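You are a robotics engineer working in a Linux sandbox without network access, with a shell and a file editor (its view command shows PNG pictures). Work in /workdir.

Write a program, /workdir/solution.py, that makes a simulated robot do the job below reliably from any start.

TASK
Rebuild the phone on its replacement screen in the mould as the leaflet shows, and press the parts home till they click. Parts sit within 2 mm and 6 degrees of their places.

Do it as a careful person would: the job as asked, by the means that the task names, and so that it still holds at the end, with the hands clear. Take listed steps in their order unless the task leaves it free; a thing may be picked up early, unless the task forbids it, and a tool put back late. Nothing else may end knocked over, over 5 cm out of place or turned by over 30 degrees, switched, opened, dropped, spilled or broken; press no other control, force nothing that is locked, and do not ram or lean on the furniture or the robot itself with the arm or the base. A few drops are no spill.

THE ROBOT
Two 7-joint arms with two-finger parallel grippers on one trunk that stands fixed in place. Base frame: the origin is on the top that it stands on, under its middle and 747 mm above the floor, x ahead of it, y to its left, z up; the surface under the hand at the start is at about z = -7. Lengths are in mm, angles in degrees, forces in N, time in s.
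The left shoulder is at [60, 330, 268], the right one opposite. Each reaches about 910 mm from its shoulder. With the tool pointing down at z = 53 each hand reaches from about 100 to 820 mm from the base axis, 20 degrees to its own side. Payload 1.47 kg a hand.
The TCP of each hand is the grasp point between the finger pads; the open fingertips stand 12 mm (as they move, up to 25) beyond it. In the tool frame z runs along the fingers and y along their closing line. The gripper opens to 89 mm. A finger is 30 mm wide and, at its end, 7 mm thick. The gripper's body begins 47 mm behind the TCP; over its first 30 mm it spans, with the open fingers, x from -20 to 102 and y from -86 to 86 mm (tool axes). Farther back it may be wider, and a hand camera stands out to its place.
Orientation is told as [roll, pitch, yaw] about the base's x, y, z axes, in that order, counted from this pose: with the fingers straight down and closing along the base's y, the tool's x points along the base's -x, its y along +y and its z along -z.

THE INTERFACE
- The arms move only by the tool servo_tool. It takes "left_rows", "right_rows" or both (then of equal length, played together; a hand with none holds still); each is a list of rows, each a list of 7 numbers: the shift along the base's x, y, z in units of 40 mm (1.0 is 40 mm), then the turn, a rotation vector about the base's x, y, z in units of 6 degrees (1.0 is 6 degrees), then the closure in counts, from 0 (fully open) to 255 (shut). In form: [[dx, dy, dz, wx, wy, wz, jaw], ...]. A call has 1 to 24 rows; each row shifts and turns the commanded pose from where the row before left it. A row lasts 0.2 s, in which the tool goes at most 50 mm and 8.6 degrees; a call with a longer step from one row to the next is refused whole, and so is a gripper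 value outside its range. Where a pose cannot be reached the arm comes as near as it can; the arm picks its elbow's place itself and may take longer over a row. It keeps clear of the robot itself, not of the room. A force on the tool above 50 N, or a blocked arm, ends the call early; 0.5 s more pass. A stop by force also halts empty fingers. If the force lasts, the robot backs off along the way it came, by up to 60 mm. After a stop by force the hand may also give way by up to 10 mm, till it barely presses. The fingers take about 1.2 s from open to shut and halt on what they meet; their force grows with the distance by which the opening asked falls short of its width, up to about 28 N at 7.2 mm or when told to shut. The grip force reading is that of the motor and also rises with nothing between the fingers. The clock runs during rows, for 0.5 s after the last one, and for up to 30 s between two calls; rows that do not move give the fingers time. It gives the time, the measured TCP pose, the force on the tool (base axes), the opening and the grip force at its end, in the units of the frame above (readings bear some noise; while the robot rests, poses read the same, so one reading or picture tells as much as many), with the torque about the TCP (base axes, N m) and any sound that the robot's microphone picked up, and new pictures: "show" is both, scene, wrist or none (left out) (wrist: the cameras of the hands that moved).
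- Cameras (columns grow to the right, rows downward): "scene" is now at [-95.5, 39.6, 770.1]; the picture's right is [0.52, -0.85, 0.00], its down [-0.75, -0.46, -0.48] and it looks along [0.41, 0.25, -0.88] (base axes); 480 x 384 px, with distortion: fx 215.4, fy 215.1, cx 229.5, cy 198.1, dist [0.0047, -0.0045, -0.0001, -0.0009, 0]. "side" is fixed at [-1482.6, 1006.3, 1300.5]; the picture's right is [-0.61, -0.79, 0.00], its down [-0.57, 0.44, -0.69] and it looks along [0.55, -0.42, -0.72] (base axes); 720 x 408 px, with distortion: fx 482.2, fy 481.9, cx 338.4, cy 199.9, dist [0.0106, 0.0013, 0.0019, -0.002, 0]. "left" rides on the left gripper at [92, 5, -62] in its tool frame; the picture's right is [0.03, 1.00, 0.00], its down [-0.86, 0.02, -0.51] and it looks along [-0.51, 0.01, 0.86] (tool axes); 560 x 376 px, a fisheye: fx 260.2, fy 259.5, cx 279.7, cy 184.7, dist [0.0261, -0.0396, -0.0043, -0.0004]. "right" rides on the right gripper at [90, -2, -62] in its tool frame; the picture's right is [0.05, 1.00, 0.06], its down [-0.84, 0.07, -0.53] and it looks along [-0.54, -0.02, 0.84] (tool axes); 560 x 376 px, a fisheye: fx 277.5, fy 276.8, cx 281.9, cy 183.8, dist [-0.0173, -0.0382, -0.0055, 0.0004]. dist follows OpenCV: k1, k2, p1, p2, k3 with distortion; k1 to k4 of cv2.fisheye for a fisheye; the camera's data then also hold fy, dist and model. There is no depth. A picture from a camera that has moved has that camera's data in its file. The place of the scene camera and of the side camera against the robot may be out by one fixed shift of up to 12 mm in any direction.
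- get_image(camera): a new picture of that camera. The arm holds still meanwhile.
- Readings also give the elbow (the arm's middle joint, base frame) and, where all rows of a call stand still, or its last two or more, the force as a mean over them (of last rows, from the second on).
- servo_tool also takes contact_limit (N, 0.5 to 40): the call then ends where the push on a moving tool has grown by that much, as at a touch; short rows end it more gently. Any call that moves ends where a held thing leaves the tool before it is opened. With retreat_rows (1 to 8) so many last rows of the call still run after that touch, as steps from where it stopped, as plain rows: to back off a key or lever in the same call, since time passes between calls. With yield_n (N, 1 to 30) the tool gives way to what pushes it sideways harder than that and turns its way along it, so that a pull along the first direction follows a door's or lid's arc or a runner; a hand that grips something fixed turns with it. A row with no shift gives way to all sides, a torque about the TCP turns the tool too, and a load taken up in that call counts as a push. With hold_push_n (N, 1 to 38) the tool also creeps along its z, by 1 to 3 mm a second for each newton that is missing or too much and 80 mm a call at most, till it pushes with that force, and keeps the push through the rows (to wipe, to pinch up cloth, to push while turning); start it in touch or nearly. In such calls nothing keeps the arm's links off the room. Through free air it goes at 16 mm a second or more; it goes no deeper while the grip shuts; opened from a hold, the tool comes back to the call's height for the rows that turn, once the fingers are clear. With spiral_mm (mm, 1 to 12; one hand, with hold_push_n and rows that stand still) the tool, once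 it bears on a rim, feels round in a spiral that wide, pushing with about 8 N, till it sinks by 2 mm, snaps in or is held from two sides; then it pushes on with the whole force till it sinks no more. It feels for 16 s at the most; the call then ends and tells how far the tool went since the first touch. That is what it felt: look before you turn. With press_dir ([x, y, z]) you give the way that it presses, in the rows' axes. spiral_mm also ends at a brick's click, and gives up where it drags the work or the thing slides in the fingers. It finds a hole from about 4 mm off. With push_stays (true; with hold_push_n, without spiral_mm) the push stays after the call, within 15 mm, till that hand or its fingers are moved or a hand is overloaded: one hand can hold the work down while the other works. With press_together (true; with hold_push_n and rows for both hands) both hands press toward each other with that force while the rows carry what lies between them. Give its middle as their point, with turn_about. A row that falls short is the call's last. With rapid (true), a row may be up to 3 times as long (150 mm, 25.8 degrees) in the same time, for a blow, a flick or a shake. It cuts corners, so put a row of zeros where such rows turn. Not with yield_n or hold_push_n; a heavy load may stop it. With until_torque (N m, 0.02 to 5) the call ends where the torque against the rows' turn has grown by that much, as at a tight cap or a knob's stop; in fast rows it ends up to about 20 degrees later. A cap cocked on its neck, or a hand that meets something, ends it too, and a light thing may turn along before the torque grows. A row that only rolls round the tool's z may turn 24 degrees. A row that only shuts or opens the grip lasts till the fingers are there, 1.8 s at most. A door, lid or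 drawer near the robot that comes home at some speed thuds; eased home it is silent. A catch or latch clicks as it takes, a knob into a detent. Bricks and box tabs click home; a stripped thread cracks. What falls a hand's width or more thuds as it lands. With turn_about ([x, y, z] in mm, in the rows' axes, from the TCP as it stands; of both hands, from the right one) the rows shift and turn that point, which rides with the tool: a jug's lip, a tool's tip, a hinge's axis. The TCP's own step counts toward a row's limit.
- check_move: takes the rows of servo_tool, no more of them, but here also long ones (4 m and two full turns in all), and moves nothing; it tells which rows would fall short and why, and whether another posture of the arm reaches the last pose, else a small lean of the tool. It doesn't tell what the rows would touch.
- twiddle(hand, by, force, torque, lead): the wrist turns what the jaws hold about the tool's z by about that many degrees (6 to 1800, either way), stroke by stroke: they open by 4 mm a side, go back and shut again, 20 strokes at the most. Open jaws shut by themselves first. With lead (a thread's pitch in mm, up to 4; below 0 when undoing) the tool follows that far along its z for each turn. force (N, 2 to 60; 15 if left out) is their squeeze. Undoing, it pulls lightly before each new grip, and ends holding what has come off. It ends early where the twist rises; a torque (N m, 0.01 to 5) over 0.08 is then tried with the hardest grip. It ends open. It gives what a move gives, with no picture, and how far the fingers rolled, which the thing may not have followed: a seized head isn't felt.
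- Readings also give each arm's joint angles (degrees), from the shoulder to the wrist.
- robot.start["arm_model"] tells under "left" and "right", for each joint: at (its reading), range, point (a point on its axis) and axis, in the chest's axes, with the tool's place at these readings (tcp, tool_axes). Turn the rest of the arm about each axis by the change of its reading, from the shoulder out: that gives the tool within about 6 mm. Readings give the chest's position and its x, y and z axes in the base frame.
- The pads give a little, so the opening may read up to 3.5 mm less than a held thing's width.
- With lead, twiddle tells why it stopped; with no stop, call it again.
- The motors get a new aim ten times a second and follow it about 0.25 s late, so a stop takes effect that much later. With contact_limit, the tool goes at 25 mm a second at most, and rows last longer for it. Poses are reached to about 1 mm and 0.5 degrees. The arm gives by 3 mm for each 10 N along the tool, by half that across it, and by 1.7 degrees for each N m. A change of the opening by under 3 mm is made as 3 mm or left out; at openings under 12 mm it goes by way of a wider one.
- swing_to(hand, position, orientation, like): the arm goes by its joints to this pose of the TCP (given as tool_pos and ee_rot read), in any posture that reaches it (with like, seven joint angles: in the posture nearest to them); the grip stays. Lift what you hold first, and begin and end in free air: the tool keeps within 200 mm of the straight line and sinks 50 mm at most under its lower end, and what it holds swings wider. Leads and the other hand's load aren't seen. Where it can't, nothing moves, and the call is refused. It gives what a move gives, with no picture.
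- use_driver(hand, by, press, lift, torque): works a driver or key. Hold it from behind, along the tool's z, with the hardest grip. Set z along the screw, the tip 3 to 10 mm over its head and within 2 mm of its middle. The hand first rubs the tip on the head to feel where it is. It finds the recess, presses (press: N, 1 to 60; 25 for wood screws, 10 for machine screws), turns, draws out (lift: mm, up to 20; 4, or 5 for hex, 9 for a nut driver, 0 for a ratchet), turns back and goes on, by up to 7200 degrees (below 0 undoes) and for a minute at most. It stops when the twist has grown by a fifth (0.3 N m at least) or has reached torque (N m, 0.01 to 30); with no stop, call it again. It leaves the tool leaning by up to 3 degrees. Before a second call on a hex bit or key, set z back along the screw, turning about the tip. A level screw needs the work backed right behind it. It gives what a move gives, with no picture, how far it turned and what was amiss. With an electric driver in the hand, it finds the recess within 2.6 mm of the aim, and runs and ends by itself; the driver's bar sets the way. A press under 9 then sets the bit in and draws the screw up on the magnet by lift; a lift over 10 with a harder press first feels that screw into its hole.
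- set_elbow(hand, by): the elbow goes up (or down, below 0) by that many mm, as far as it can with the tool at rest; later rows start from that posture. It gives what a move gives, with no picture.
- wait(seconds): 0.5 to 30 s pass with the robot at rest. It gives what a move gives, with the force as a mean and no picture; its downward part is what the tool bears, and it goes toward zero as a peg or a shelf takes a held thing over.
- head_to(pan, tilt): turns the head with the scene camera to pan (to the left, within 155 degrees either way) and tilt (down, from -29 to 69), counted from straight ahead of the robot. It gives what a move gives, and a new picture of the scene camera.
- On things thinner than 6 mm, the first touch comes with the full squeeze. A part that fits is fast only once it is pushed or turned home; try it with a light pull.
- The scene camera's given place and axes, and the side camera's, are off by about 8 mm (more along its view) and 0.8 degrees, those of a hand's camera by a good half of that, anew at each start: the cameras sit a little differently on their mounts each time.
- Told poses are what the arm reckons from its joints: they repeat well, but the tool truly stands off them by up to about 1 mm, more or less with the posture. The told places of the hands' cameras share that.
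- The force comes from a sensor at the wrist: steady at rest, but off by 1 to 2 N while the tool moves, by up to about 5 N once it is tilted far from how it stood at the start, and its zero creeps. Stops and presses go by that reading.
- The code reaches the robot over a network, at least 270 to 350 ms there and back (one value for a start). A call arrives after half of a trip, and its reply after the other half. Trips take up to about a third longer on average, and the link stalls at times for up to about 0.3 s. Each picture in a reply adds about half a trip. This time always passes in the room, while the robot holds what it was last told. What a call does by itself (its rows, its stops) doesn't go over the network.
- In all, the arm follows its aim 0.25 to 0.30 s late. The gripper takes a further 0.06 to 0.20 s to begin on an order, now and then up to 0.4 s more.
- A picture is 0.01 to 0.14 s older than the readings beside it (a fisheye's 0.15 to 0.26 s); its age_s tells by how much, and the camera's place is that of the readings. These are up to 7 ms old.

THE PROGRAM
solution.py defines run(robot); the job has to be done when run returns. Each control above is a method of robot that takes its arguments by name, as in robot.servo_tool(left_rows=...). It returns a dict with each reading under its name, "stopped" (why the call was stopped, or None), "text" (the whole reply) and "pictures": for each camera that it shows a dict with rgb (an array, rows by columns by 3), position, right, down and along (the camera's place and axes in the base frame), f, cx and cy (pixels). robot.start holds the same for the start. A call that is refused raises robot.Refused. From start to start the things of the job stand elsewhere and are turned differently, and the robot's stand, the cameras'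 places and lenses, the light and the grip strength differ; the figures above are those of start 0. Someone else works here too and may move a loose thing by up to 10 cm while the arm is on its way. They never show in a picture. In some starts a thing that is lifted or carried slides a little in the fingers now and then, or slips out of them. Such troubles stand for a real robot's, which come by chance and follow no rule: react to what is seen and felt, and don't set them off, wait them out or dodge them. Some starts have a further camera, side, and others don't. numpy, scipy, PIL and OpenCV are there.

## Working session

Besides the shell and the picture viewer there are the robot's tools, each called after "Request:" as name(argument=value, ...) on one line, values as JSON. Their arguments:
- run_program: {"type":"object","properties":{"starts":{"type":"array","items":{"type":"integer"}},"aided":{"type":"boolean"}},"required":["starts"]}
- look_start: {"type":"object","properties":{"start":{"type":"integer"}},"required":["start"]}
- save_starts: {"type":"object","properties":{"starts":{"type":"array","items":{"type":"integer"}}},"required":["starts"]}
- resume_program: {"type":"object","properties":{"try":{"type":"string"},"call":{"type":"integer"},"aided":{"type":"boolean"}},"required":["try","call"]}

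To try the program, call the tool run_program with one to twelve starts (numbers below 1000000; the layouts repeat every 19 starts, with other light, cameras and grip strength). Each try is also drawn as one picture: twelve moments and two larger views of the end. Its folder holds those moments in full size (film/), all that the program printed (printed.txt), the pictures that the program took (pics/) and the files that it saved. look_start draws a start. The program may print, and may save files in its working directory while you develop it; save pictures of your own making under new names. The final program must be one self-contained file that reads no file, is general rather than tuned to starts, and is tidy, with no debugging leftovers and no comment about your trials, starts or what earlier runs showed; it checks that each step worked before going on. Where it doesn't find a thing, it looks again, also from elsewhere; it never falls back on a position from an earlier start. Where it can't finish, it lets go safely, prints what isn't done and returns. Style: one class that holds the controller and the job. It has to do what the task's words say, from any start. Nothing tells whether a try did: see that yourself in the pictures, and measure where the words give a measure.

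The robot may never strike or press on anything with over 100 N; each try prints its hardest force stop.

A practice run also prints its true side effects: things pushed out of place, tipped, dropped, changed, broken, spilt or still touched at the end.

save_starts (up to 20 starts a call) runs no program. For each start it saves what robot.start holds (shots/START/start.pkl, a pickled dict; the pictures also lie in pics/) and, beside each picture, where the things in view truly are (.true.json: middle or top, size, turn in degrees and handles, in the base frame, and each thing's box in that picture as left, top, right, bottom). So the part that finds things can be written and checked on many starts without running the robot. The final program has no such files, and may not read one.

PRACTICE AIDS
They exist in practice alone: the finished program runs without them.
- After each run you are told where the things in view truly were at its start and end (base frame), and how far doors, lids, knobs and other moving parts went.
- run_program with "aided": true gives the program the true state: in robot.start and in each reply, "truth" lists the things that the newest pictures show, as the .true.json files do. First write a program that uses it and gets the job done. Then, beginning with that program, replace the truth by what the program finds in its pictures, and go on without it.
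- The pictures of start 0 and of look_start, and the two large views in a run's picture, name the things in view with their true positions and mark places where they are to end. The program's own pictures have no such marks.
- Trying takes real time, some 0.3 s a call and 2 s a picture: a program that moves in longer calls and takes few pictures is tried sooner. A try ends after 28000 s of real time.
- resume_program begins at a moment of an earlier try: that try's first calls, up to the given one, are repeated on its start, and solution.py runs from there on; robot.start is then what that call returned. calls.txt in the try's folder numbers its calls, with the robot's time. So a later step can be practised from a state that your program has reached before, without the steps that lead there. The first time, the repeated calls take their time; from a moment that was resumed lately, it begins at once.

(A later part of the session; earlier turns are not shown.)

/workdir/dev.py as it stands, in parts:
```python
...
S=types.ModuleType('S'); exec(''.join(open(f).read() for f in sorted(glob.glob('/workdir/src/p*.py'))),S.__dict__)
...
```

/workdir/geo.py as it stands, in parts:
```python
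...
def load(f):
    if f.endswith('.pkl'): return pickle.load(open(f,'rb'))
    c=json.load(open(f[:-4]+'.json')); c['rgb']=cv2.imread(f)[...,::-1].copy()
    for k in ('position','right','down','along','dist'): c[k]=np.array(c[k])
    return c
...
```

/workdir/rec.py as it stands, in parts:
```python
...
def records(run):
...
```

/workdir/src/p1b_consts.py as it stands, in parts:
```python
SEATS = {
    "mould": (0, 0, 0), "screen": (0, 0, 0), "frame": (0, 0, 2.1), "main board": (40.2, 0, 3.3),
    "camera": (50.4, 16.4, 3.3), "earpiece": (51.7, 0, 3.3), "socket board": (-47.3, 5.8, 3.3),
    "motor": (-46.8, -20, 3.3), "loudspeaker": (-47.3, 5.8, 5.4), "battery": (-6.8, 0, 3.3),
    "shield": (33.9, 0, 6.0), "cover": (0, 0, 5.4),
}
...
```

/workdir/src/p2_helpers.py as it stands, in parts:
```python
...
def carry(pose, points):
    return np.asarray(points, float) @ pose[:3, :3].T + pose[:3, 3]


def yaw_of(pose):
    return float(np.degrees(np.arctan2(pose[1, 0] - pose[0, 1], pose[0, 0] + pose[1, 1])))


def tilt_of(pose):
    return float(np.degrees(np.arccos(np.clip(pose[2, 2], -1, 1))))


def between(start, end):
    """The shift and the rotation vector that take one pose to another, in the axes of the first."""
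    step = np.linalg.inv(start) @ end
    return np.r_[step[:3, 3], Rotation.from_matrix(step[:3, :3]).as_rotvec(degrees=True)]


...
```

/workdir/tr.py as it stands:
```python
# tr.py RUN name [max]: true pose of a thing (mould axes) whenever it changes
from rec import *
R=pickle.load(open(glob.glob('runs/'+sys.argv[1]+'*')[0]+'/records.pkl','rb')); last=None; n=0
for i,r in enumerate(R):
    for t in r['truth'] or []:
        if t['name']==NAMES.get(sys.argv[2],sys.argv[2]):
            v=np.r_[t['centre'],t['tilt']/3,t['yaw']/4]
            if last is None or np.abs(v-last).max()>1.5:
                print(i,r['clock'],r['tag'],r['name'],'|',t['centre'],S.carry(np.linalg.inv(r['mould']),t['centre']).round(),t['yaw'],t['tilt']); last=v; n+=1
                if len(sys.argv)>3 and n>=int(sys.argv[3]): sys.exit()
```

```bash
cd /workdir && grep -n "meet the robot's body" runs/071_start3991/log.txt | awk -F'[ |]+' '{print $1,$2}' | awk 'NR%20==1' | head -40 | tr '\n' ' '; echo; n=$(grep -n "== loudspeaker" runs/071_start3991/log.txt | head -1 | cut -d: -f1); echo $n; grep -v "no way" runs/071_start3991/log.txt | awk '/something is in the way/{f=1} f' | head -30 | cut -c1-230
```

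```text
6: 116.5 223: 2057.7 262: 2127.1 306: 2243.2 386: 2637.1 409: 2735.8 431: 2771.0 453: 2829.6 473: 2876.6 493: 2916.5 519: 2984.8 545: 3027.8 565: 3079.9 587: 3166.3 607: 3218.7 628: 3296.2 668: 3595.6 696: 3894.2 718: 3954.7 738: 4001.1 760: 4047.0 780: 4078.6 800: 4119.5 857: 4193.3 914: 4250.3 934: 4305.5 956: 4402.9 976: 4442.9 996: 4490.6 1017: 4546.3 1094: 4634.1 
517
  rest ('left', 5) 60.5  touch 25 8.94 Trying again: something is in the way of the motor.
     | 2340.2 left hand out of reach, approached as far as the arm can: row 1
   elbow left 40 [-0.5  0.2  0.1  0.   0.   0. ]
 locate motor left 90 {0: -0.38, 90: 0.61, 180: 0.49} 14 off guess [-10.   -2.3   1.9  -0.   -0.  118.9] z -14.19
  way left (0, 180, -13, 0, 0, 0, 0.1, 35) 26.4 risk 8.1 r 341 459
  last look 0.06 1.0 [ 0.1  -0.13 -0.01] Trying again: the motor is no longer seen where it was.
 locate motor right 180 {0: -0.34, 90: 0.53, 180: 0.59} 14 off guess [ 3.4 -1.   5.   1.9  1.6  0.2] z -9.46
     | 2406.0 right hand out of reach, approached as far as the arm can: row 1
   elbow right 31 [ 0.  -0.2 -0.3  0.2  0.  -0.1]
     | 2437.1 left hand out of reach, approached as far as the arm can: row 1
   elbow left 34 [ 0.1 -0.2  0.4  0.1  0.  -0.1]
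     | 2457.8 left hand out of reach, approached as far as the arm can: row 1
   elbow left 41 [-0.2 -0.1  0.1  0.  -0.  -0. ]
     | 2468.6 left hand out of reach, approached as far as the arm can: row 1
   elbow left 30 [ 0.2  0.1  0.5 -0.1 -0.1  0. ]
     | 2490.2 right hand out of reach, approached as far as the arm can: row 1
   elbow right 42 [-0.5  0.4  0.   0.2 -0.1  0.1]
     | 2525.3 left hand out of reach, approached as far as the arm can: row 1
   elbow left 19 [ 0.  -0.1 -0.  -0.   0.1  0. ]
     | 2597.4 right hand out of reach, approached as far as the arm can: row 1
   elbow right 32 [-0.1 -0.1 -0.1  0.1  0.2  0. ]
     | 2610.8 left hand out of reach, approached as far as the arm can: row 1
   elbow left 11 [-0.7  0.4  0.4  0.   0.   0.2]
     | 2615.9 left hand out of reach, approached as far as the arm can: row 5 (row 5: the arm would meet the robot's body; short by 14.0 mm and 3.0 degrees)
     | 2617.5 left hand out of reach, approached as far as the arm can: row 3 (row 3: the arm would meet the robot's body; short by 4.0 mm and 0.0 degrees)
     | 2618.6 left hand out of reach, approached as far as the arm can: row 1 (row 1: the arm would meet the robot's body; short by 5.0 mm and 0.0 degrees)
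     | 2623.2 left hand out of reach, approached as far as the arm can: row 1 (row 1: the arm would meet the robot's body; short by 28.0 mm and 7.0 degrees)
     | 2624.8 left hand out of reach, approached as far as the arm can: row 3 (row 3: the arm would meet the robot's body; short by 5.0 mm and 0.0 degrees)
     | 2625.9 left hand out of reach, approached as far as the arm can: row 1 (row 1: the arm would meet the robot's body; short by 5.0 mm and 0.0 degrees)
     | 2630.0 left hand out of reach, approached as far as the arm can: row 1 (row 1: the arm would meet the robot's body; short by 13.0 mm and 0.0 degrees)
```

View /workdir/runs/071_start3991/film.png

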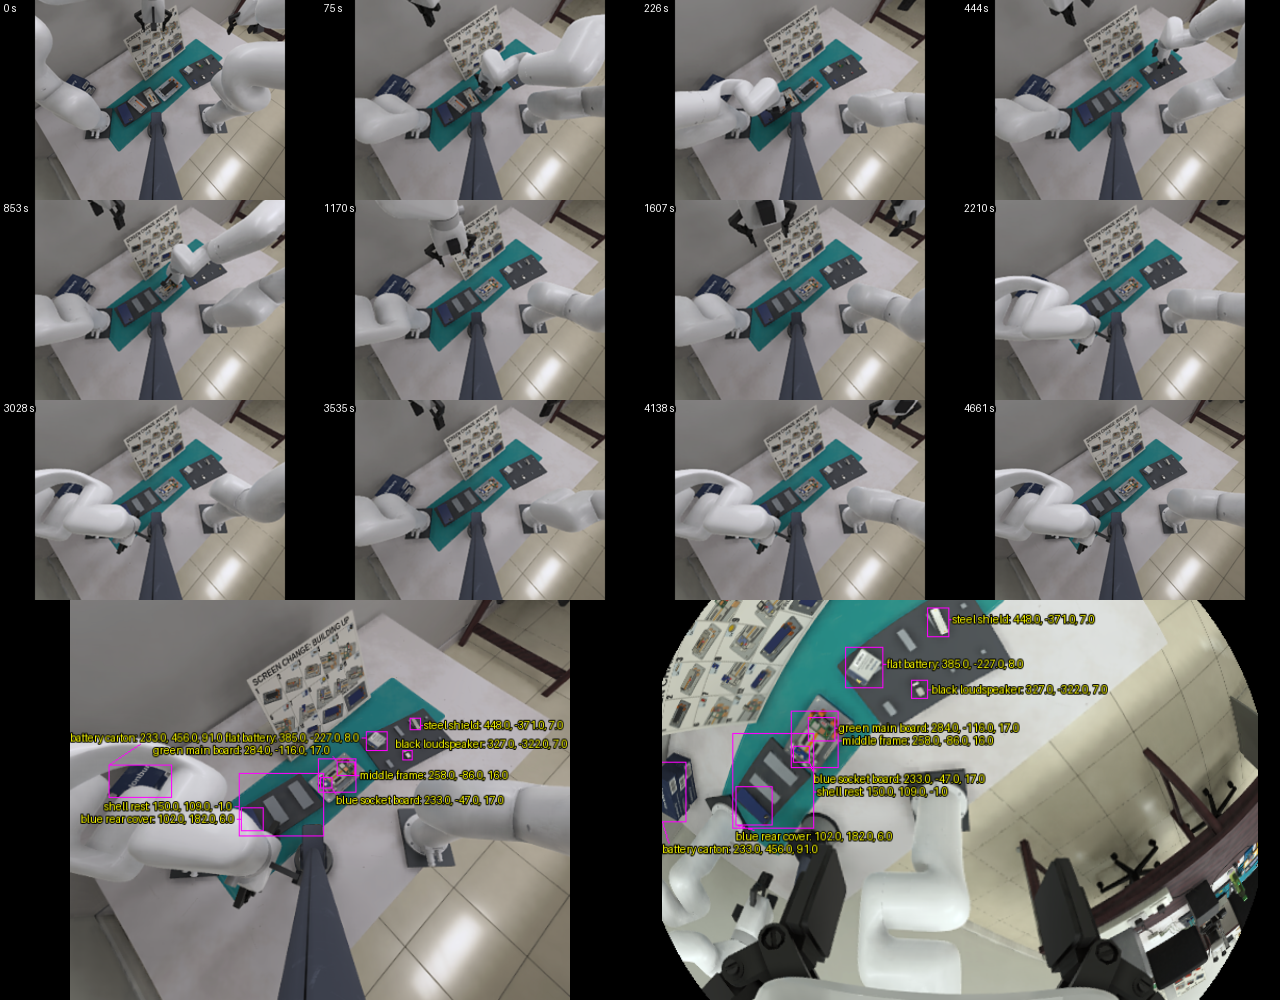

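```bash
cd /workdir && grep "^survey" runs/071_start3991/log.txt | cut -c1-700; awk '/== loudspeaker/{f=1} f' runs/071_start3991/log.txt | grep -v "no way\|out of reach\|elbow" | head -20 | cut -c1-200; python3 tr.py 071_start3991 loudspeaker 3 | cut -c1-200
```

```text
survey 115 {'screen': (0.85, 153, 112, 45), 'frame': (0.9, 196, 27, 30), 'main board': (0.89, 426, -316, -45), 'camera': (0.87, 475, -419, 45), 'earpiece': (0.82, 357, -389, 120), 'socket board': (0.82, 296, -266, -60), 'motor': (0.86, 385, -445, 0), 'loudspeaker': (0.82, 327, -324, 112), 'battery': (0.9, 385, -228, 135), 'shield': (0.88, 448, -372, 105), 'cover': (0.74, 98, 180, -150)}
== loudspeaker 2956.5
 locate loudspeaker left  {0: -1.0} 2 off guess [0. 0. 0. 0. 0. 0.] z -6.83
 locate loudspeaker left  {0: -1.0, 180: -1.0} 4 off guess [0. 0. 0. 0. 0. 0.] z -6.83
   sighting 7 0.85 [ 325. -329.   -1.] 0
 locate loudspeaker left  {0: -1.0, 180: -1.0} 4 off guess [0. 0. 0. 0. 0. 0.] z -12.97
   sighting 8 0.82 [ 413. -306.   -4.] 180
 locate loudspeaker right 180 {0: 0.4, 180: 0.85} 12 off guess [ 6.3 -1.5  8.3 -0.  -0.   0.3] z -7.69
  way right (0, 180, 0, 0, 0, 0, 0.0, 0) 4.7 risk 0.0 r 353 290
  last look 0.56 1.0 [0.54 0.04 0.03] down 2.1 grip True [ 0.05 -0.14  2.78] 32.2 30.8 [-0.7 -1.2  2.8] lifted 0.0 [ 0.1 -0.2  0.1]
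Trying again: the fingers missed the loudspeaker.
 locate loudspeaker right 180 {0: 0.43, 180: 0.82} 12 off guess [ 0.  -5.   0.2 -0.  -0.  -0.1] z -7.54
  way right (1, 0, 0, 0, 0, 0, 0.2, 0) 4.7 risk 0.0 r 358 290
  last look 0.57 1.0 [-0.46  0.03  0.01] down 2.4 grip True [0.58 0.06 2.45] 16.9 14.8 [ 0.8 -0.9 -0.5] lifted 0.0 [ 0.2 -0.2 -0.4]
Trying again: the fingers missed the loudspeaker.
 locate loudspeaker right 180 {0: 0.46, 180: 0.81} 12 off guess [-0.1 -0.3 -0.3 -0.  -0.   0.1] z -7.85
  way right (0, 180, 0, 180, 0, 0, 0.0, 0) 6.1 risk 0.0 r 358 290
  last look 0.81 1.0 [-0.5  -0.    0.06] down 2.1 grip True [ 0.4  -0.23  2.94] 32.2 30.4 [ 1.6 -0.7  2.3] lifted 0.0 [ 0.  -0.1 -0.1]
Trying again: the fingers missed the loudspeaker.
 locate loudspeaker right 180 {0: 0.46, 180: 0.82} 12 off guess [ 0.2 -0.3  0.1 -0.  -0.  -0.1] z -7.8
  way right (1, 180, 0, 180, 0, 0, 0.2, 0) 6.2 risk 0.0 r 358 290
0 56.5 cal mould | [327.0, -322.0, 7.0] [225. -99.  -5.] 113.0 0
```

```bash
cd /workdir && cat src/p3_vision.py
```

```text
    # ---- Cameras ----

    def make_shot(self, camera, picture, tool=None, opening=0.0):
        """A picture with all that is needed to measure in it."""
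        axes = np.array([picture["right"], picture["down"], picture["along"]], float).T
        told = pose_at(picture["position"], axes=Rotation.from_matrix(axes).as_matrix())
        shot = SimpleNamespace(camera=camera, lens=picture, told=told, tool=tool, opening=opening, dimmest=0.6,
                               rgb=np.asarray(picture["rgb"], np.float32) / self.gain[camera], blurred={})
        shot.clear = self.clear_pixels(shot)
        return shot

    def eye(self, shot):
        return shot.told @ self.mount[shot.camera]

    def project(self, shot, points):
        """The pixels at which points of the base frame show."""
        eye, lens = self.eye(shot), shot.lens
        x, y, z = np.moveaxis((points - eye[:3, 3]) @ eye[:3, :3], -1, 0)
        k = lens["dist"]
        if lens["model"] == "fisheye":
            r = np.hypot(x, y) + 1e-9
            angle = np.arctan2(r, z)
            a2 = np.minimum(angle, 1.2) ** 2
            gain = angle * (1 + a2 * (k[0] + a2 * (k[1] + a2 * (k[2] + a2 * k[3])))) / r
            u, v = gain * x, gain * y
        else:
            x, y = x / np.maximum(z, 1.0), y / np.maximum(z, 1.0)
            r2 = np.minimum(x * x + y * y, 4.0)
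            gain = 1 + r2 * (k[0] + r2 * (k[1] + r2 * k[4]))
            u = gain * x + 2 * k[2] * x * y + k[3] * (r2 + 2 * x * x)
            v = gain * y + 2 * k[3] * x * y + k[2] * (r2 + 2 * y * y)
        return np.stack([lens["f"] * u + lens["cx"], lens["fy"] * v + lens["cy"]], -1)

    def clear_pixels(self, shot):
        """1 where a picture shows the room, 0 where it shows the gripper or the rim of the lens."""
        clear = np.zeros(shot.rgb.shape[:2], np.uint8)
        clear[2:-2, 2:-2] = 1
        if shot.tool is None:
            return clear
        rows, columns = np.indices(clear.shape)
        clear[np.hypot(columns - shot.lens["cx"], rows - shot.lens["cy"]) > 0.475 * clear.shape[1]] = 0
        slack = 7.0 if np.allclose(self.mount[shot.camera], np.eye(4)) else 0.8
        tip, half = -self.tip_length(shot.opening), shot.opening / 2
        boxes = [(20, -60, 60, 44, 60)]
        for reach, thick, low, high in ((15, 7, 0, 12), (15, 13, 12, 30), (19, 32, 30, 70)):
            boxes += [(reach, half, half + thick, tip + low, tip + high),
                      (reach, -half - thick, -half, tip + low, tip + high)]
        for reach, y0, y1, z0, z1 in boxes:
            self.blank(clear, shot, shot.tool, np.array([-reach, y0, z0]) - slack, np.array([reach, y1, z1]) + slack)
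        return clear

    def blank(self, clear, shot, pose, low, high):
        """Takes the pixels that show a box out of the clear view."""
        pixels = self.project(shot, carry(pose, lattice(low, high, (5, 5, 2))))
        cv2.fillConvexPoly(clear, cv2.convexHull(np.rint(pixels).astype(np.int32)), 0)

    def without(self, shot, name, pose, margin=1.5):
        """A picture less what a part hides in it."""
        rest = SimpleNamespace(**{**vars(shot), "clear": shot.clear.copy()})
        corners = self.model(name).corners * self.scale
        self.blank(rest.clear, shot, pose, corners.min(0) - margin, corners.max(0) + margin)
        return rest

    @staticmethod
    def tip_length(opening):
        """How far the fingertips stand beyond the TCP; they swing on links 55 mm long."""
        return float(np.sqrt(55.0 ** 2 - (opening / 2 - 8.9) ** 2)) - 30.0

    def sample(self, shot, points, coarse=1):
        """The colours that a picture shows at a grid of points, and where they are in clear view."""
        if coarse not in shot.blurred:
            shot.blurred[coarse] = blur(shot.rgb, 0.7 * coarse) if coarse > 1 else shot.rgb
        pixels = self.project(shot, points).astype(np.float32)
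        colours = cv2.remap(shot.blurred[coarse], pixels, None, cv2.INTER_LINEAR, borderMode=cv2.BORDER_REPLICATE)
        return colours, cv2.remap(shot.clear, pixels, None, cv2.INTER_NEAREST).astype(np.float32)

    # ---- Drawn models ----

    def model(self, *names):
        """The convex slabs that draw one thing as it lies, or several as they sit together in the mould."""
        roll = self.roll[names[0]]
        if (names, roll) not in self.models:
            self.models[names, roll] = self.new_model(names, roll)
        return self.models[names, roll]

    @staticmethod
    def new_model(names, roll):
        slabs, paints, axes = [], [], turn([0, roll, 0]).round()
        for name in names:
            shift = SEATS[name] if len(names) > 1 else (0, 0, 0)
            for colour, x0, x1, y0, y1, z0, z1, radius, *wall in SHAPES[name]:
                pieces = [outline(x0, x1, y0, y1, radius)]
                if wall:
                    outer, w = pieces[0], wall[0]
                    inner = outline(x0 + w, x1 - w, y0 + w, y1 - w, radius - w)
                    pieces = [np.array([outer[k - 1], outer[k], inner[k], inner[k - 1]]) for k in range(len(outer))]
                if (name, colour) not in paints:
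                    paints.append((name, colour))
                levels = np.linspace(z0, z1, int((z1 - z0) / 3.1) + 2)
                slabs += [SimpleNamespace(corners=np.r_[at_height(piece, high), at_height(piece, low)] + shift,
                                          paint=paints.index((name, colour)), capped=high == z1, thick=high > low)
                          for low, high in zip(levels, levels[1:]) for piece in pieces]
        slabs.sort(key=lambda slab: round(slab.corners[0, 2], 3))
        corners = np.concatenate([slab.corners for slab in slabs]) @ axes.T
        if roll:
            corners -= (corners[:, 0].min() + corners[:, 0].max()) / 2, 0, corners[:, 2].min()
        for slab, end in zip(slabs, np.cumsum([len(slab.corners) for slab in slabs])):
            slab.span = slice(end - len(slab.corners), end)
        boxes = np.array([(corners[slab.span].min(0), corners[slab.span].max(0)) for slab in slabs if slab.capped])
        shades = (0.5, 1) if roll == 90 else (1, 0.45)
        colours = np.float32([np.multiply(COLOURS[colour], shade) for _, colour in paints for shade in shades])
        return SimpleNamespace(slabs=slabs, corners=corners, boxes=boxes, colours=colours, front=axes[:, 2], roll=roll,
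                               face=(np.max if roll else np.median)(boxes[:, 1, 2]),
                               symmetry=360 if roll == 90 else SYMMETRY.get(names[0], 360 - roll),
                               vivid=2.0 if roll else VIVID.get(names[0], 2.0),
                               glare=GLOSSY.get(names[0], 999), finest=1 + (names[0] in GLOSSY))

    @staticmethod
    def paint(canvas, model, pixels, toward=(0, 0, 1), first=1):
        """Draws the numbers of a model's paints, given the pixels of its corners and the way toward the eye."""
        pixels = np.rint(np.clip(pixels, -4000, 8000) * 16).astype(np.int32)
        order = -1 if model.front @ toward < 0 else 1
        for slab in model.slabs[::order]:
            corners = pixels[slab.span][::order].copy()
            if slab.thick:
                cv2.fillConvexPoly(canvas, cv2.convexHull(corners), first + 2 * slab.paint + 1, cv2.LINE_8, 4)
            if slab.capped or order < 0:
                cv2.fillConvexPoly(canvas, corners[:len(corners) // 2], first + 2 * slab.paint, cv2.LINE_8, 4)

    def blocks_beside(self, mould, point):
        """The corners of each block of the mould that rises beside a low point, and may hide it."""
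        point = carry(np.linalg.inv(mould), point) / self.scale
        for low, high in self.model("mould").boxes if point[2] < -3 else ():
            if high[2] > max(low[2] + 1, point[2] + 3) and np.any(point[:2] != point[:2].clip(low[:2], high[:2])):
                yield carry(mould, np.array(list(product(*zip((*low[:2], point[2]), high)))) * self.scale)

    def compare(self, shot, model, pose, coarse=1, backdrop=None):
        """Draws a model where the picture should show it, and tells how it would have to move to match.

        Gives the normal equations of a shift, a turn and a growth (in percent) of the model, and its
        likeness to the picture. A backdrop is a further (model, pose) that lies under it and stays put.
        """
        eye, coarse = self.eye(shot)[:3, 3], max(coarse, model.finest)
        along = unit(pose[:3, 3] - eye)
        right = unit(pose[:3, 0] - along * (along @ pose[:3, 0]))
        axes = np.array([right, np.cross(along, right), along]).T
        focal, fine = shot.lens["f"] / coarse, 4

        def flatten(points):
            local = (points - eye) @ axes
            return focal * local[..., :2] / np.maximum(local[..., 2:], 20.0)

        corners = flatten(carry(pose, model.corners * self.scale))
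        origin = np.floor(np.maximum(corners.min(0), -1.2 * focal)) - 8
        width, height = (np.minimum(corners.max(0), 1.2 * focal) + 9 - origin).astype(int)
        columns, rows = np.meshgrid(np.arange(width) + origin[0], np.arange(height) + origin[1])
        rays = np.dstack([columns, rows, np.full_like(rows, focal)]) @ axes.T
        seen, clear = self.sample(shot, eye + rays, coarse)

        canvas = np.zeros((height * fine, width * fine), np.uint8)
        colours = model.colours
        if backdrop:
            behind = flatten(carry(backdrop[1], backdrop[0].corners * self.scale))
            self.paint(canvas, backdrop[0], (behind - origin + 0.5) * fine - 0.5, first=1 + len(colours))
            colours = np.r_[colours, backdrop[0].colours]
            for block in self.blocks_beside(backdrop[1], carry(pose, (0, 0, model.face))):
                cv2.fillConvexPoly(clear, cv2.convexHull(np.rint(flatten(block) - origin).astype(np.int32)), 0)
        self.paint(canvas, model, (corners - origin + 0.5) * fine - 0.5, -along @ pose[:3, :3])
        seen, colours = matte(seen, model.glare), matte(colours, model.glare)
        used = np.flatnonzero(np.bincount(canvas[::2, ::2].ravel())[1:])
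        shares = np.dstack([blur(cv2.resize(cv2.compare(canvas, int(k) + 1, cv2.CMP_EQ), (width, height),
                                            interpolation=cv2.INTER_AREA).astype(np.float32) / 255, 0.95)
                            for k in used])
        mine = used < len(model.colours)
        own = shares[..., mine].sum(-1)
        weight = clear * (own > 0.03)
        result = SimpleNamespace(normal=np.zeros((7, 7)), pull=np.zeros(7), likeness=0.0, gain=np.ones(3),
                                 off_colour=1.0, visible=float((own * clear).sum() / (own.sum() + 1e-6)))
        if (own * clear).sum() < 12:
            return result

        bare = np.clip(1 - shares.sum(-1), 0, 1)
        outside = clear * (bare > 0.97) + np.float32(1e-5)
        room, square = (blur(image * outside[..., None], 2.0) / blur(outside, 2.0)[..., None]
                        for image in (seen, seen ** 2))
        clutter = np.abs(square - room ** 2).mean(-1) * blur(bare, 2.0)
        room *= bare[..., None]
        table = (shares * clear[..., None]).reshape(-1, len(used))
        moments, sums = table.T @ table, table.T @ (seen - room).reshape(-1, 3)
        nominal = colours[used]
        result.gain = (nominal * sums).sum(0) / (nominal * (moments @ nominal)).sum(0)
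        nominal = nominal * np.clip(result.gain.mean(), shot.dimmest, 1.6)
        fitted = np.linalg.solve(moments + 3 * np.eye(len(used)), sums + 3 * nominal).astype(np.float32)
        drawn = shares @ fitted + room
        light = blur((seen * drawn).sum(-1) * clear + 1, 6.0) / blur((drawn * drawn).sum(-1) * clear + 1, 6.0)
        drawn *= light[..., None]

        def detail(image):
            smooth = blur(image * clear[..., None], 3.5) / (blur(clear, 3.5)[..., None] + 1e-4)
            return (image - smooth)[weight > 0]

        ground = (seen * (clear * (1 - own))[..., None]).sum((0, 1)) / ((clear * (1 - own)).sum() + 1e-3)
        alone = shares[..., mine] @ nominal[mine] + (1 - own)[..., None] * ground
        real, expected, pattern = (detail(tones(blur(image, 0.7), model.vivid))
                                   for image in (seen, shares @ nominal + room, alone))
        found = pattern + real - expected
        result.likeness = float(agreement((found * pattern).sum(), (found ** 2).sum(), (pattern ** 2).sum()))
        means = [np.average(tones(image, model.vivid), (0, 1), own ** 2 * clear)
                 for image in (seen, shares @ nominal + room)]
        result.off_colour = float(off_colour(*means, model.vivid))
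        result.tint = (means[0] - means[1]) / (1, model.vivid, model.vivid)  # DEV
        result.seen, result.drawn, result.clear, result.fitted = seen, drawn, clear, (used, fitted, np.diag(moments))  # DEV

        drawn, seen = contrasts(drawn, 1.0), contrasts(seen, 1.0)
        error = detail(drawn - seen)
        slopes = np.stack([detail(cv2.Sobel(drawn, -1, dx, 1 - dx, ksize=1) / 2) for dx in (1, 0)], -1)
        strength = (slopes ** 2).sum((1, 2))
        misfit = (error ** 2).sum(-1)
        noise = float((misfit * strength).sum() / (strength.sum() + 1e-6)) + 2.0
        result.cost = float(np.sqrt(misfit + 100).sum() - 10 * len(misfit))  # DEV
        result.error = (seen - drawn, flatten, origin, eye, axes, focal)  # DEV
        keep = strength > 0.15 * strength.mean()
        trust = 1 / (noise + 0.7 * misfit + 8 * clutter[weight > 0])[keep] / 20

        inverse = np.linalg.inv(pose)
        start, ways = carry(inverse, eye), rays[weight > 0][keep] @ pose[:3, :3]
        points = start + ways * ((model.face * self.scale - start[2]) / np.minimum(ways[:, 2], -1.0))[:, None]
        motions = [np.broadcast_to(axis, points.shape) for axis in np.eye(3)]
        motions += [np.cross(np.radians(axis), points) for axis in np.eye(3)] + [points / 100]
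        here = flatten(carry(pose, points))
        flow = np.stack([(flatten(carry(pose, points + 0.01 * motion)) - here) * 100 for motion in motions], -1)
        jacobian = (slopes[keep] @ flow).reshape(-1, 7)
        weighted = jacobian * np.repeat(trust, 3)[:, None]
        result.normal, result.pull = weighted.T @ jacobian, weighted.T @ error[keep].ravel()
        return result

    def fit(self, shots, model, guess, spread, levels=(3, 2, 1), backdrop=None, calibrate=False, resize=False,
            start=None):
        """The pose near a guess at which a model best matches some pictures.

        spread tells how far the guess may be off, along and about the model's axes. With calibrate the
        place of the camera on its hand is fitted as well, with resize the size of the phone.
        """
        pose, camera = (guess if start is None else start).copy(), shots[0].camera
        spreads = np.r_[spread, 3.0 if resize else 1e-4, MOUNT_SPREAD if calibrate else np.full(6, 1e-4)]
        wobble = np.diag(np.square(ARM_WOBBLE)) * (len(shots) > 1)
        for coarse in levels:
            for _ in range(8):
                normal = np.diag(spreads ** -2.0)
                offsets = np.r_[between(guess, pose), 100 * (self.scale - 1) * resize,
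                                between(np.eye(4), self.mount[camera]) * calibrate]
                pull = -normal @ offsets
                matches = [self.compare(shot, model, pose, coarse, backdrop) for shot in shots]
                for shot, match in zip(shots, matches):
                    seen_from = np.linalg.inv(self.eye(shot)) @ pose
                    link = np.eye(7, 13)
                    for k, nudge in enumerate(np.eye(6) * 0.01):
                        link[:6, 7 + k] = 100 * between(seen_from, moved(np.eye(4), -nudge) @ seen_from)
                    softened = np.linalg.inv(np.eye(7) + match.normal @ wobble)
                    normal += link.T @ softened @ match.normal @ link
                    pull += link.T @ softened @ match.pull
                step = np.linalg.solve(normal, pull)
                pose = moved(pose, step[:6])
                if resize:
                    self.scales[camera] *= 1 + step[6] / 100
                if calibrate:
                    self.mount[camera] = moved(self.mount[camera], step[7:])
                if np.abs(step).max() < 0.04 * coarse ** 2:
                    break
        visible = np.array([match.visible for match in matches])
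        likeness = float(visible @ [match.likeness for match in matches] / (visible.sum() + 1e-6))
        credit = likeness * np.sqrt(visible.max()) - min(match.off_colour for match in matches)
        return SimpleNamespace(pose=pose, likeness=likeness, visible=float(visible.max()), credit=credit,
                               matches=matches, doubt=np.sqrt(np.diag(np.linalg.inv(normal))[:6]),  # DEV
                               gain=np.median([match.gain for match in matches], axis=0), roll=model.roll)

    def search(self, shot, name, centre, radius, count=3, earlier=None):
        """Level poses, within a radius of a centre, at which a picture looks most like a thing.

        Places that have changed since an earlier picture get a bonus.
        """
        model = self.model(name)
        corners = model.corners[:, :2] * self.scale
        length = np.ptp(corners, axis=0).max()
        pixel = np.linalg.norm(self.eye(shot)[:3, 3] - centre) / shot.lens["f"]
        cell = max(length / 44, 0.8 * pixel, 0.7)
        half = np.ceil(np.abs(corners).max(0) / cell + (0 if name == "mould" else 2)).astype(int)
        canvas = np.zeros(4 * (2 * half[::-1] + 1), np.uint8)
        self.paint(canvas, model, (corners / cell + half + 0.5) * 4 - 0.5)

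        reach = int(radius / cell)
        size = reach + int(np.hypot(*half)) + 1
        across = np.arange(-size, size + 1) * cell
        grid = np.dstack([*np.meshgrid(across, across), np.full((len(across),) * 2, model.face)]) + centre
        seen, clear = self.sample(shot, grid, max(1, int(cell / pixel)))
        if not clear.any():
            return []
        then, known = self.sample(earlier or shot, grid, max(1, int(cell / pixel)))
        news = changes(seen, then) * clear * known
        colourfulness = np.ptp(seen[clear > 0], axis=-1)
        mat = np.median(seen[clear > 0][colourfulness >= np.percentile(colourfulness, 80)], axis=0)
        grounds = [COLOURS["rest"], mat, COLOURS["steel"]][:3 if length < 55 else 2]
        filling = (blur(seen * clear[..., None], 5.0) + 1e-4 * mat) / (blur(clear, 5.0)[..., None] + 1e-4)
        seen = tones(matte(np.where(clear[..., None] > 0, blur(seen, 0.6), filling), model.glare), model.vivid)
        palettes = [matte(np.r_[[ground], model.colours].astype(np.float32), model.glare) for ground in grounds]
        stamps = [tones(blur(cv2.resize(palette[canvas], tuple(2 * half + 1), interpolation=cv2.INTER_AREA),
                             float(np.hypot(0.6, pixel / cell))), model.vivid) for palette in palettes]
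        rows, columns = np.indices((2 * reach + 1,) * 2) - reach
        beyond = np.hypot(rows, columns) > reach
        window, peaks = tuple(2 * half + 1), []
        for yaw in np.arange(0, model.symmetry, np.clip(300 * cell / length, 7.5, 22.5)):
            axes = turn([0, 0, yaw])[:2, :2]
            warp = np.c_[axes, size - axes @ (reach + half)]
            view, fresh = (cv2.warpAffine(image, warp, tuple(2 * (reach + half) + 1), borderMode=cv2.BORDER_REPLICATE,
                                          flags=cv2.INTER_LINEAR | cv2.WARP_INVERSE_MAP) for image in (seen, news))
            mean, square, fresh = (cv2.blur(image, window)[half[1]:-half[1], half[0]:-half[0]]
                                   for image in (view, view ** 2, fresh))
            bonus = 0.3 * np.minimum(fresh / (0.08 if length < 20 else 0.3), 1)
            energy = np.abs(square - mean ** 2).sum(-1) * np.prod(window)
            for stamp in stamps:
                penalty = off_colour(mean, stamp.mean((0, 1)), model.vivid)
                stamp = stamp - stamp.mean((0, 1))
                score = agreement(cv2.matchTemplate(view, stamp, cv2.TM_CCORR), energy, float((stamp ** 2).sum()))
                score += bonus - penalty
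                score[beyond] = 0
                top = (score == cv2.dilate(score, np.ones((9, 9)))) & (score > 0.3)
                for value, extra, column, row in sorted(zip(score[top], bonus[top], columns[top], rows[top]))[-count:]:
                    pose = pose_at(centre + np.r_[axes @ (column, row) * cell, 0], yaw)
                    peaks.append(SimpleNamespace(pose=pose, score=float(value), bonus=float(extra)))
        found = []
        for peak in sorted(peaks, key=lambda peak: -peak.score):
            if len(found) < count and all(apart(peak.pose[:3, 3], other.pose[:3, 3]) > length / 3 for other in found):
                found.append(peak)
        return found
```

```bash
cd /workdir
cat u90.py; cat rv.py | head -40; python3 tr.py 071_start3991 motor 12 | cut -c1-160
```

```text
# u90.py run name k ... : rectified views round a located part, with the clutter heights
from smoke import *
def setup(run,name,k):
    R=records(run); rs=[r for r in R if r['tag']=='locate' and r['name']==name]; r=rs[k]; B,shots=restore(r)
    mock(B,shots,0); B.places={name:r['pose']}; B.stands={}; B.carried={n:n==name or n in r['seated'] for n in S.ORDER}; B.tried=[]
    for q in R:
        if q['tag']=='locate' and q['name'] not in B.stands: B.stands[q['name']]=q['pose']
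        for t in q['truth'] or []:
            for n in S.ORDER:
                if NAMES[n]==t['name'] and not B.carried[n] and n not in B.places: B.places[n]=B.stands[n]=S.pose_at([*t['centre'][:2],r['mould'][2,3]-7],t['yaw'])
    B.rest_rise=rs[0]['pose'][2,3]-rs[0]['mould'][2,3]-S.PEDESTAL; B.roll[name]=r['roll']
    B.close_shots=[(s,B.pale_level(s,r['guess'][:3,3])) for s in shots]
    return B,shots,r
def draw(run,name,k):
    B,shots,r=setup(run,name,k); h=r['hand']; M=B.mould[h]; c=B.on_table(r['pose'][:3,3])
    g=np.arange(-45,45,.5); X,Y=np.meshgrid(g+c[0],g+c[1]); P=S.carry(M,np.c_[X.ravel(),Y.ravel(),np.full(X.size,c[2])])
    H=np.concatenate([B.clutter(h,name,p) for p in np.array_split(P,20)]).reshape(X.shape)
    row=[np.uint8(np.clip(B.sample(s,P.reshape(*X.shape,3))[0]*1.5,0,255))[...,::-1] for s in shots]+[cv2.applyColorMap(np.uint8(np.clip(H/15,0,1)*255),cv2.COLORMAP_JET)]
    ring=S.carry(M,c+[[14*np.cos(a),14*np.sin(a),0] for a in range(12)])
    print(run,name,k,[np.median(B.sample(s,ring[None],2)[0][0],axis=0).round() for s in shots],[round(p) for _,p in B.close_shots])
    return np.vstack([x[::-1] for x in row])
if __name__=='__main__':
    a=sys.argv[1:]
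    cv2.imwrite('v/a.png',np.hstack([draw(a[i],a[i+1],int(a[i+2])) for i in range(0,len(a),3)]))
# rv.py RUN  -> list records ; rv.py RUN half zoom ncol idx[:shot]... -> crops round the estimated pose
from rec import *
R=records(sys.argv[1])
if len(sys.argv)<4:
    for i,r in enumerate(R):
        if len(sys.argv)==3 and r['name']!=sys.argv[2]: continue
        t=[t for t in r['truth'] or [] if t['name']==NAMES.get(r['name'])]
        print(i,r['tag'],r['name'],r['hand'][0],pp(r['pose']).round(1) if r.get('pose') is not None else '',round(r.get('likeness',0),2),(t[0]['centre'],t[0]['foot_top_z'][0],t[0]['yaw'],t[0]['tilt']) if t else '')
    sys.exit()
half,z,nc=int(sys.argv[2]),float(sys.argv[3]),int(sys.argv[4]); ims=[]
for a in sys.argv[5:]:
    i,k=(list(map(int,a.split(':')))+[0])[:2]; r=R[i]; B,shots=restore(r); s=shots[k]; P=r['pose']
    c=B.project(s,P[:3,3]).round().astype(int); im=np.pad(gam(s.rgb),((half,half),(half,half),(0,0)))[c[1]:c[1]+2*half,c[0]:c[0]+2*half]
    im=cv2.resize(im,None,fx=z,fy=z,interpolation=cv2.INTER_CUBIC).copy()
    if os.environ.get('O'):
        sl=B.model(r['name']).slabs[0].corners; q=(B.project(s,S.carry(P,sl[:len(sl)//2]*B.scale))-c+half+.5)*z
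        cv2.polylines(im,[q.round().astype(np.int32)],True,(255,0,0),1)
    ims.append(label(im,f"{a} {r['tag']}"))
save('a',grid(ims,nc))
0 56.5 cal mould | [387.0, -444.0, 8.0] [ 357. -132.   -4.] -78.0 0
50 1072.8 again motor | [234.0, -70.0, 17.0] [-29.  -8.   5.] -91.0 180
91 1750.4 locate motor | [229.0, -72.0, 17.0] [-30. -13.   5.] -92.0 180
```

```bash
cd /workdir && cat rec.py; cat u89.py | head -40; cat u91.py
```

```text
from dev import *
_G=pickle.load(open('/workdir/gains.pkl','rb'))
def records(run):
    d=sorted(glob.glob(f'/workdir/runs/{run}*'))[0]; R=pickle.load(open(d+'/records.pkl','rb'))
    idx={}
    for f in sorted(glob.glob(d+'/pics/*.json')):
        if 'true' not in f: idx.setdefault(tuple(np.round(json.load(open(f))['position'],1)),[]).append(f[:-5]+'.png')
    keys=list(idx); K=np.array(keys)
    for r in R:
        r['dir']=d; r.setdefault('gain',_G.get((run,r['hand']),np.ones(3)))
        for s in r['shots']:
            dd=np.linalg.norm(K-np.array(s['lens']['position']),axis=1); s['files']=[f for k in np.flatnonzero(dd<0.3) for f in idx[keys[k]]]
    return R
_B=fake(9)
def restore(r):
    B=_B; h=r['hand']; B.mount[h]=r['mount'].copy(); B.scales={k:r['scale'] for k in S.HANDS}; B.mould={k:r['mould'].copy() for k in S.HANDS}; B.phone=r['phone'].copy(); B.seated=list(r['seated']); B.working=h; B.roll={n:(r.get("roll") or 180*bool(r.get("upturned")))*(n==r["name"]) for n in S.SHAPES}; B.gain[h]=np.float32(r['gain'])
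    shots=[]
    for s in r['shots']:
        for f in s['files']:
            rgb=cv2.imread(f)[...,::-1]
            if int(rgb.sum())==s['total']: break
        else: raise KeyError('picture missing')
        shots.append(B.make_shot(h,dict(s['lens'],rgb=rgb.copy()),s['tool'],s['opening']))
    return B,shots
# u89.py RUN part [max]: compact story of a part: belief against truth at each locate, and what was done
from rec import *
import re
d=glob.glob('runs/'+sys.argv[1]+'*')[0]; part=sys.argv[2]; R=pickle.load(open(d+'/records.pkl','rb'))
txt=open(d+'/log.txt').read(); txt=re.sub(r' +\| [0-9.]+ [^\n]*50 N[^\n]*\n',' 50N ',txt); txt=re.sub(r' +\| [0-9.]+ [^\n]*out of reach[^\n]*\n','~',txt); txt=re.sub(r' +\| [0-9.]+ [^\n]*\n','',txt)
blk=[b for b in txt.split('\n== ')[1:] if b.startswith(part)][0]
last=None; rs=[]
for r in R:
    for t in r['truth'] or []:
        if t['name']==NAMES[part]: last=(*S.carry(np.linalg.inv(r['mould']),t['centre']).round().astype(int).tolist(),t['tilt'])
    if r['tag']=='locate' and r['name']==part: rs.append((r,last))
prev=None
for k,((r,t),seg) in enumerate(zip(rs,blk.split(' locate ')[1:])):
    if len(sys.argv)>3 and k>=int(sys.argv[3]): break
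    o=[]
    for m in re.finditer(r"  way \w+ (\([^)]*\)) \S+ risk (\S+)|last look (\S+)|down (\S+)|lifted (\S+)|(snag|50N|LET GO|put|pressed)|rest \('\w+', (\d+)\)|touch (\d+ \S+)|slid \[([^\]]*)\] \[([^\]]*)\]|Trying again: ([^\n]*)|sighting (\d+ \S+)",seg):
        g=m.groups()
        o.append(g[0].replace(' ','')+' r'+g[1] if g[0] else 'll'+g[2] if g[2] else 'dn'+g[3] if g[3] else 'w'+g[4] if g[4] else g[5] if g[5] else 'rest'+g[6] if g[6] else 't'+g[7] if g[7] else 'slid %.0f/%.0f'%tuple(np.hypot(*np.array(x.split(),float)[:2]) for x in(g[9],g[8])) if g[8] else ('' if 'missed' in g[10] or 'did not get' in g[10] else '!'+g[10].replace('the ','').replace(part,'')[:22]) if g[10] else 'S'+g[11])
    b=S.carry(np.linalg.inv(r['mould']),r['pose'][:3,3]).round().astype(int).tolist()
    print(k,r['hand'][0],'%.2f'%r['likeness'],*b,r['roll'],('T'+str(t).replace(' ','')) if t!=prev else '','|',' '.join(x for x in o if x),'noway%d'%seg.count('no way') if 'no way' in seg else '','~' if '~' in seg else ''); prev=t
from u90 import *
a=sys.argv[1:]
for i in range(0,len(a),3):
    B,shots,r=setup(a[i],a[i+1],int(a[i+2])); h=r['hand']; W=B.ways(h,a[i+1]); best={}
    for w in W: best.setdefault((w.note[0],w.note[2]*(1 if (w.note[1]+w.note[3])%360==0 else -1)),w)
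    print(a[i:i+3],[(k,w.note[4:6],round(float(w.cost),1),round(float(w.risk),1)) for k,w in best.items()][:7])
```

```bash
cd /workdir && python3 rv.py 071_start3991 motor | grep locate | head -8 | cut -c1-150; cat > u92.py <<'E'
# heights of located parts inside the phone's outline against their seats
from rec import *
out={}
for d in sorted(glob.glob('runs/0[4-7]*')):
    try: R=pickle.load(open(d+'/records.pkl','rb'))
    except Exception: continue
    for r in R:
        if r['tag']=='locate' and r['likeness']>0.72 and not r.get('roll'):
            x,y,z=S.carry(np.linalg.inv(r['mould']),r['pose'][:3,3])
            if abs(x)<60 and abs(y)<28: out.setdefault(r['name'],[]).append(z-min(S.SEATS[r['name']][2],3.3))
for n,v in out.items(): print(n,len(v),np.sort(v)[:5].round(1))
E
python3 u92.py
```

```text
48 locate motor r [ 386.6 -444.7    5.6    0.    -0.    -0. ] 0.93 ([386.0, -444.0, 8.0], 6.0, -78.0, 0)
62 locate motor r [ 270.4 -100.2   14.2   -0.     0.     3.3] 0.53 ([234.0, -70.0, 17.0], 16.0, -91.0, 180)
63 locate motor r [ 270.5 -100.    13.3   -0.     0.     2.8] 0.54 ([234.0, -70.0, 17.0], 16.0, -91.0, 180)
75 locate motor l [249.4 -33.2  16.5   0.    0.   40.1] 0.46 ([234.0, -70.0, 17.0], 16.0, -91.0, 180)
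90 locate motor l [236.7 -62.9  16.   -0.    0.   15.9] 0.9 ([234.0, -70.0, 17.0], 16.0, -91.0, 180)
91 locate motor l [237.4 -61.5  12.2  -0.    0.   -6.7] 0.65 ([229.0, -72.0, 17.0], 16.0, -92.0, 180)
92 locate motor l [237.7 -61.7  11.6  -0.    0.   -6. ] 0.66 ([229.0, -72.0, 17.0], 16.0, -92.0, 180)
109 locate motor l [242.   69.2  -8.7   0.    0.    0. ] 0.75 
socket board 261 [-3.9 -3.8 -3.8 -3.8 -3.7]
screen 214 [-0.6 -0.5 -0.3 -0.3 -0.3]
frame 258 [-0.8 -0.8 -0.8 -0.7 -0.7]
main board 228 [-0.6 -0.6 -0.6 -0.5 -0.5]
camera 270 [-0.4 -0.3 -0.3 -0.2 -0.1]
earpiece 299 [-1.4 -0.7 -0.6 -0.6 -0.6]
motor 289 [-7.1 -6.  -5.1 -4.5 -3.8]
loudspeaker 187 [-0.9 -0.9 -0.9 -0.8 -0.8]
battery 120 [-0.6 -0.5 -0.5 -0.4 -0.4]
shield 108 [2.1 2.2 2.2 2.4 2.4]
cover 116 [0.8 0.9 1.  1.1 1.1]
```

```bash
cd /workdir && O=1 python3 rv.py 071_start3991 60 2.5 4 90:0 90:1 91:0 91:1; cat >> u92.py <<'E'
for d in sorted(glob.glob('runs/0[4-7]*')):
    try: R=pickle.load(open(d+'/records.pkl','rb'))
    except Exception: continue
    L=[(r['name'][:3],*S.carry(np.linalg.inv(r['mould']),r['pose'][:3,3]).round().astype(int).tolist(),round(r['likeness'],2)) for r in R if r['tag']=='locate' and r['likeness']>0.72 and not r.get('roll')]
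    L=[l for l in L if abs(l[1])<60 and abs(l[2])<28 and l[0] in('soc','mot') and l[3]<2]
    if L: print(d,L[:3])
E
python3 u92.py | tail -n +12
```

```text
runs/041_start21 [('soc', 1, 1, 0, 0.91)]
runs/041_start22 [('soc', 0, 2, 0, 0.88), ('soc', 0, 1, 0, 0.91)]
runs/041_start28 [('soc', 0, 0, -1, 0.9), ('soc', 0, 0, 0, 0.89), ('soc', 0, 1, 0, 0.89)]
runs/041_start29 [('soc', -1, 0, 0, 0.9)]
runs/042_start61 [('soc', -49, 6, 0, 0.78), ('mot', -47, -20, 0, 0.77), ('mot', -48, -20, 1, 0.74)]
runs/044_start89 [('mot', -48, -21, 0, 0.9)]
runs/050_start1005 [('mot', -46, -19, 0, 0.86), ('mot', -47, -19, 0, 0.88), ('mot', -47, -19, 0, 0.87)]
```

View /workdir/v/a.png

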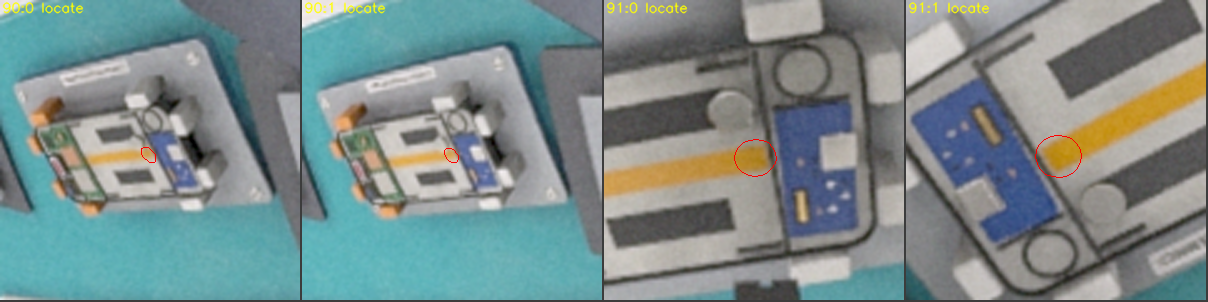

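```bash
cd /workdir && cat smoke.py | head -50; cat > u93.py <<'E'
# where arms failed to reach their viewpoints
from rec import *
for d in sorted(glob.glob('runs/0[5-7]*')):
    try: R=pickle.load(open(d+'/records.pkl','rb'))
    except Exception: continue
    L=[]
    for i,r in enumerate(R):
        if r['tag']=='locate':
            a,b=(s['tool'] for s in r['shots'])
            if np.abs(S.between(a,b)).max()<25: L.append((i,r['hand'][0],*a[:3,3].round().astype(int).tolist(),round(S.yaw_of(a)),round(S.tilt_of(a))))
    if L: print(d,len(L),L[:4])
E
python3 u93.py
```

```text
# offline run through advance() with recorded pictures and a mock arm
from rec import *
import io,contextlib
def mock(B,shots,width):
    B.reading=dict(B.robot.start); B.reading['stopped']=None; B.reading['clock']=0
    def put(h,p): B.aim[h]=p.copy(); B.reading[h+'_tool_pos']=p[:3,3].copy(); B.reading[h+'_ee_rot']=Rot.from_matrix(p[:3,:3]).as_euler('xyz',degrees=True)
    def play(h,poses,show=None,**k):
        if not poses: return True
        rows=np.array(B.rows_to(h,poses)); assert np.isfinite(rows).all() and np.linalg.norm(rows[:,:3],axis=1).max()<1.25 and np.linalg.norm(rows[:,3:6],axis=1).max()<8.6/6
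        put(h,poses[-1]); B.reading[h+'_gripper_width']=max(88.8*(1-B.jaw[h]/255),width); return True
    def feel(h,goal,stride=1.0):
        hit=stride==1.0 and not width; put(h,S.raised(goal,6*hit)); return hit
    B.play,B.feel=play,feel; B.make_room=lambda h,p: setattr(B,'working',h); B.two_views=lambda h,t: shots; B.can_go=lambda *a: True
    B.shot=lambda h: shots[0]; B.record=lambda *a,**k: None; B.hand_for=lambda n: (S.PhoneBuilder.hand_for(B,n),shots[0].camera)[1]
    put(shots[0].camera,shots[1].tool)
def case(run,name,k,width=0,carried=False,times=1,snag=False):
    R=records(run); rs=[r for r in R if r['tag']=='locate' and r['name']==name]; r=rs[k]; B,shots=restore(r)
    mock(B,shots,width); B.places={name:r['guess']}; B.stands={name:rs[0]['guess']}; B.carried={n:carried for n in S.ORDER}; B.misses[name]=[]; B.tried=[]; B.clip_sounds=[]; B.attempts=0
    B.rest_rise=float(np.clip(rs[0]['pose'][2,3]-r['mould'][2,3]-S.PEDESTAL,-1.2,2))
    B.force=(lambda h: np.array([0,0,-3.*(B.jaw[h]==255)])) if snag else (lambda h: np.zeros(3))
    for _ in range(times):
        o=io.StringIO()
        with contextlib.redirect_stdout(o):
            try: res=B.advance(name,['none','looked'])
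            except RuntimeError as e: res=str(e)
        print(run,name,k,'->',res,'|',' / '.join(' '.join(l.split())[:95] for l in o.getvalue().split('\n')[:2]))
if __name__=='__main__':
    case('053_start1034','main board',0,49.3); case('053_start1034','camera',1,carried=True); case('053_start1034','camera',3,carried=True)
    case('053_start1031','camera',1,carried=True); case('053_start1034','camera',8,carried=True)
    case('053_start1030','motor',0,9.6,snag=True); case('053_start1030','motor',2,9.6,carried=True); case('053_start1031','motor',0,9.6,times=2)
runs/053_start1034 1 [(33, 'r', 246, 159, 260, -28, 0)]
runs/062_start3010 1 [(72, 'l', 266, 286, 300, -109, 6)]
runs/071_start3991 20 [(109, 'l', -34, 106, 181, 66, 0), (110, 'l', -34, 106, 181, 66, 0), (111, 'l', -34, 106, 181, 66, 0), (112, 'l', -34, 106, 181, 66, 0)]
```

```bash
cd /workdir && cat > u94.py <<'E'
from rec import *
R=pickle.load(open('runs/071_start3991/records.pkl','rb'))
for i in list(range(86,92))+list(range(104,111)):
    r=R[i]; print(i,r['tag'],r['hand'][0],round(r['clock']),[(*s['tool'][:3,3].round().astype(int).tolist(),round(S.yaw_of(s['tool'])),round(S.tilt_of(s['tool']))) for s in r['shots']][:2], np.round(r.get('centre',0)))
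E
python3 u94.py; awk -F'[ |]+' '$2>1640 && $2<1720' runs/071_start3991/log.txt | grep "|" | cut -c1-40,85-200 | head -14
```

```text
86 again l 1621 [(133, 59, 173, 104, 2), (133, 58, 173, 105, 2)] [130.  67.   5.]
87 again r 1637 [(386, -229, 175, -86, 0), (386, -229, 174, -86, 0)] [ 387. -239.    5.]
88 again r 1643 [(498, -362, 175, -108, 0), (499, -361, 176, -108, 0)] [ 496. -370.    6.]
89 again l 1655 [(-111, 192, 176, 39, 0)] [-97. 203.   5.]
90 locate l 1692 [(44, 95, 166, 37, 0), (45, 94, 198, 38, 0)] 0
91 locate l 1750 [(257, -48, 72, 33, 0), (194, -75, 71, -167, 0)] 0
104 again r 1963 [(386, -230, 175, -86, 0), (386, -229, 174, -86, 0)] [ 387. -239.    5.]
105 again r 1969 [(498, -361, 175, -108, 1), (499, -361, 176, -108, 0)] [ 496. -370.    6.]
106 again l 1982 [(-112, 192, 175, 39, 0)] [-97. 203.   5.]
107 again l 1986 [(-116, 198, 175, 37, 0)] [ 15. 297.   5.]
108 again l 1994 [(-34, 106, 181, 66, 0)] [-3. 85.  5.]
109 locate l 2014 [(-34, 106, 181, 66, 0), (-34, 106, 181, 66, 0)] 0
110 locate l 2039 [(-34, 106, 181, 66, 0), (-34, 106, 181, 66, 0)] 0
     | 1682.5 left hand out of reach, ap: the arm would meet the robot's body; short by 38.0 mm and 0.0 degrees)
     | 1687.9 left hand out of reach, ap: the arm would meet the robot's body; short by 11.0 mm and 7.0 degrees)
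```

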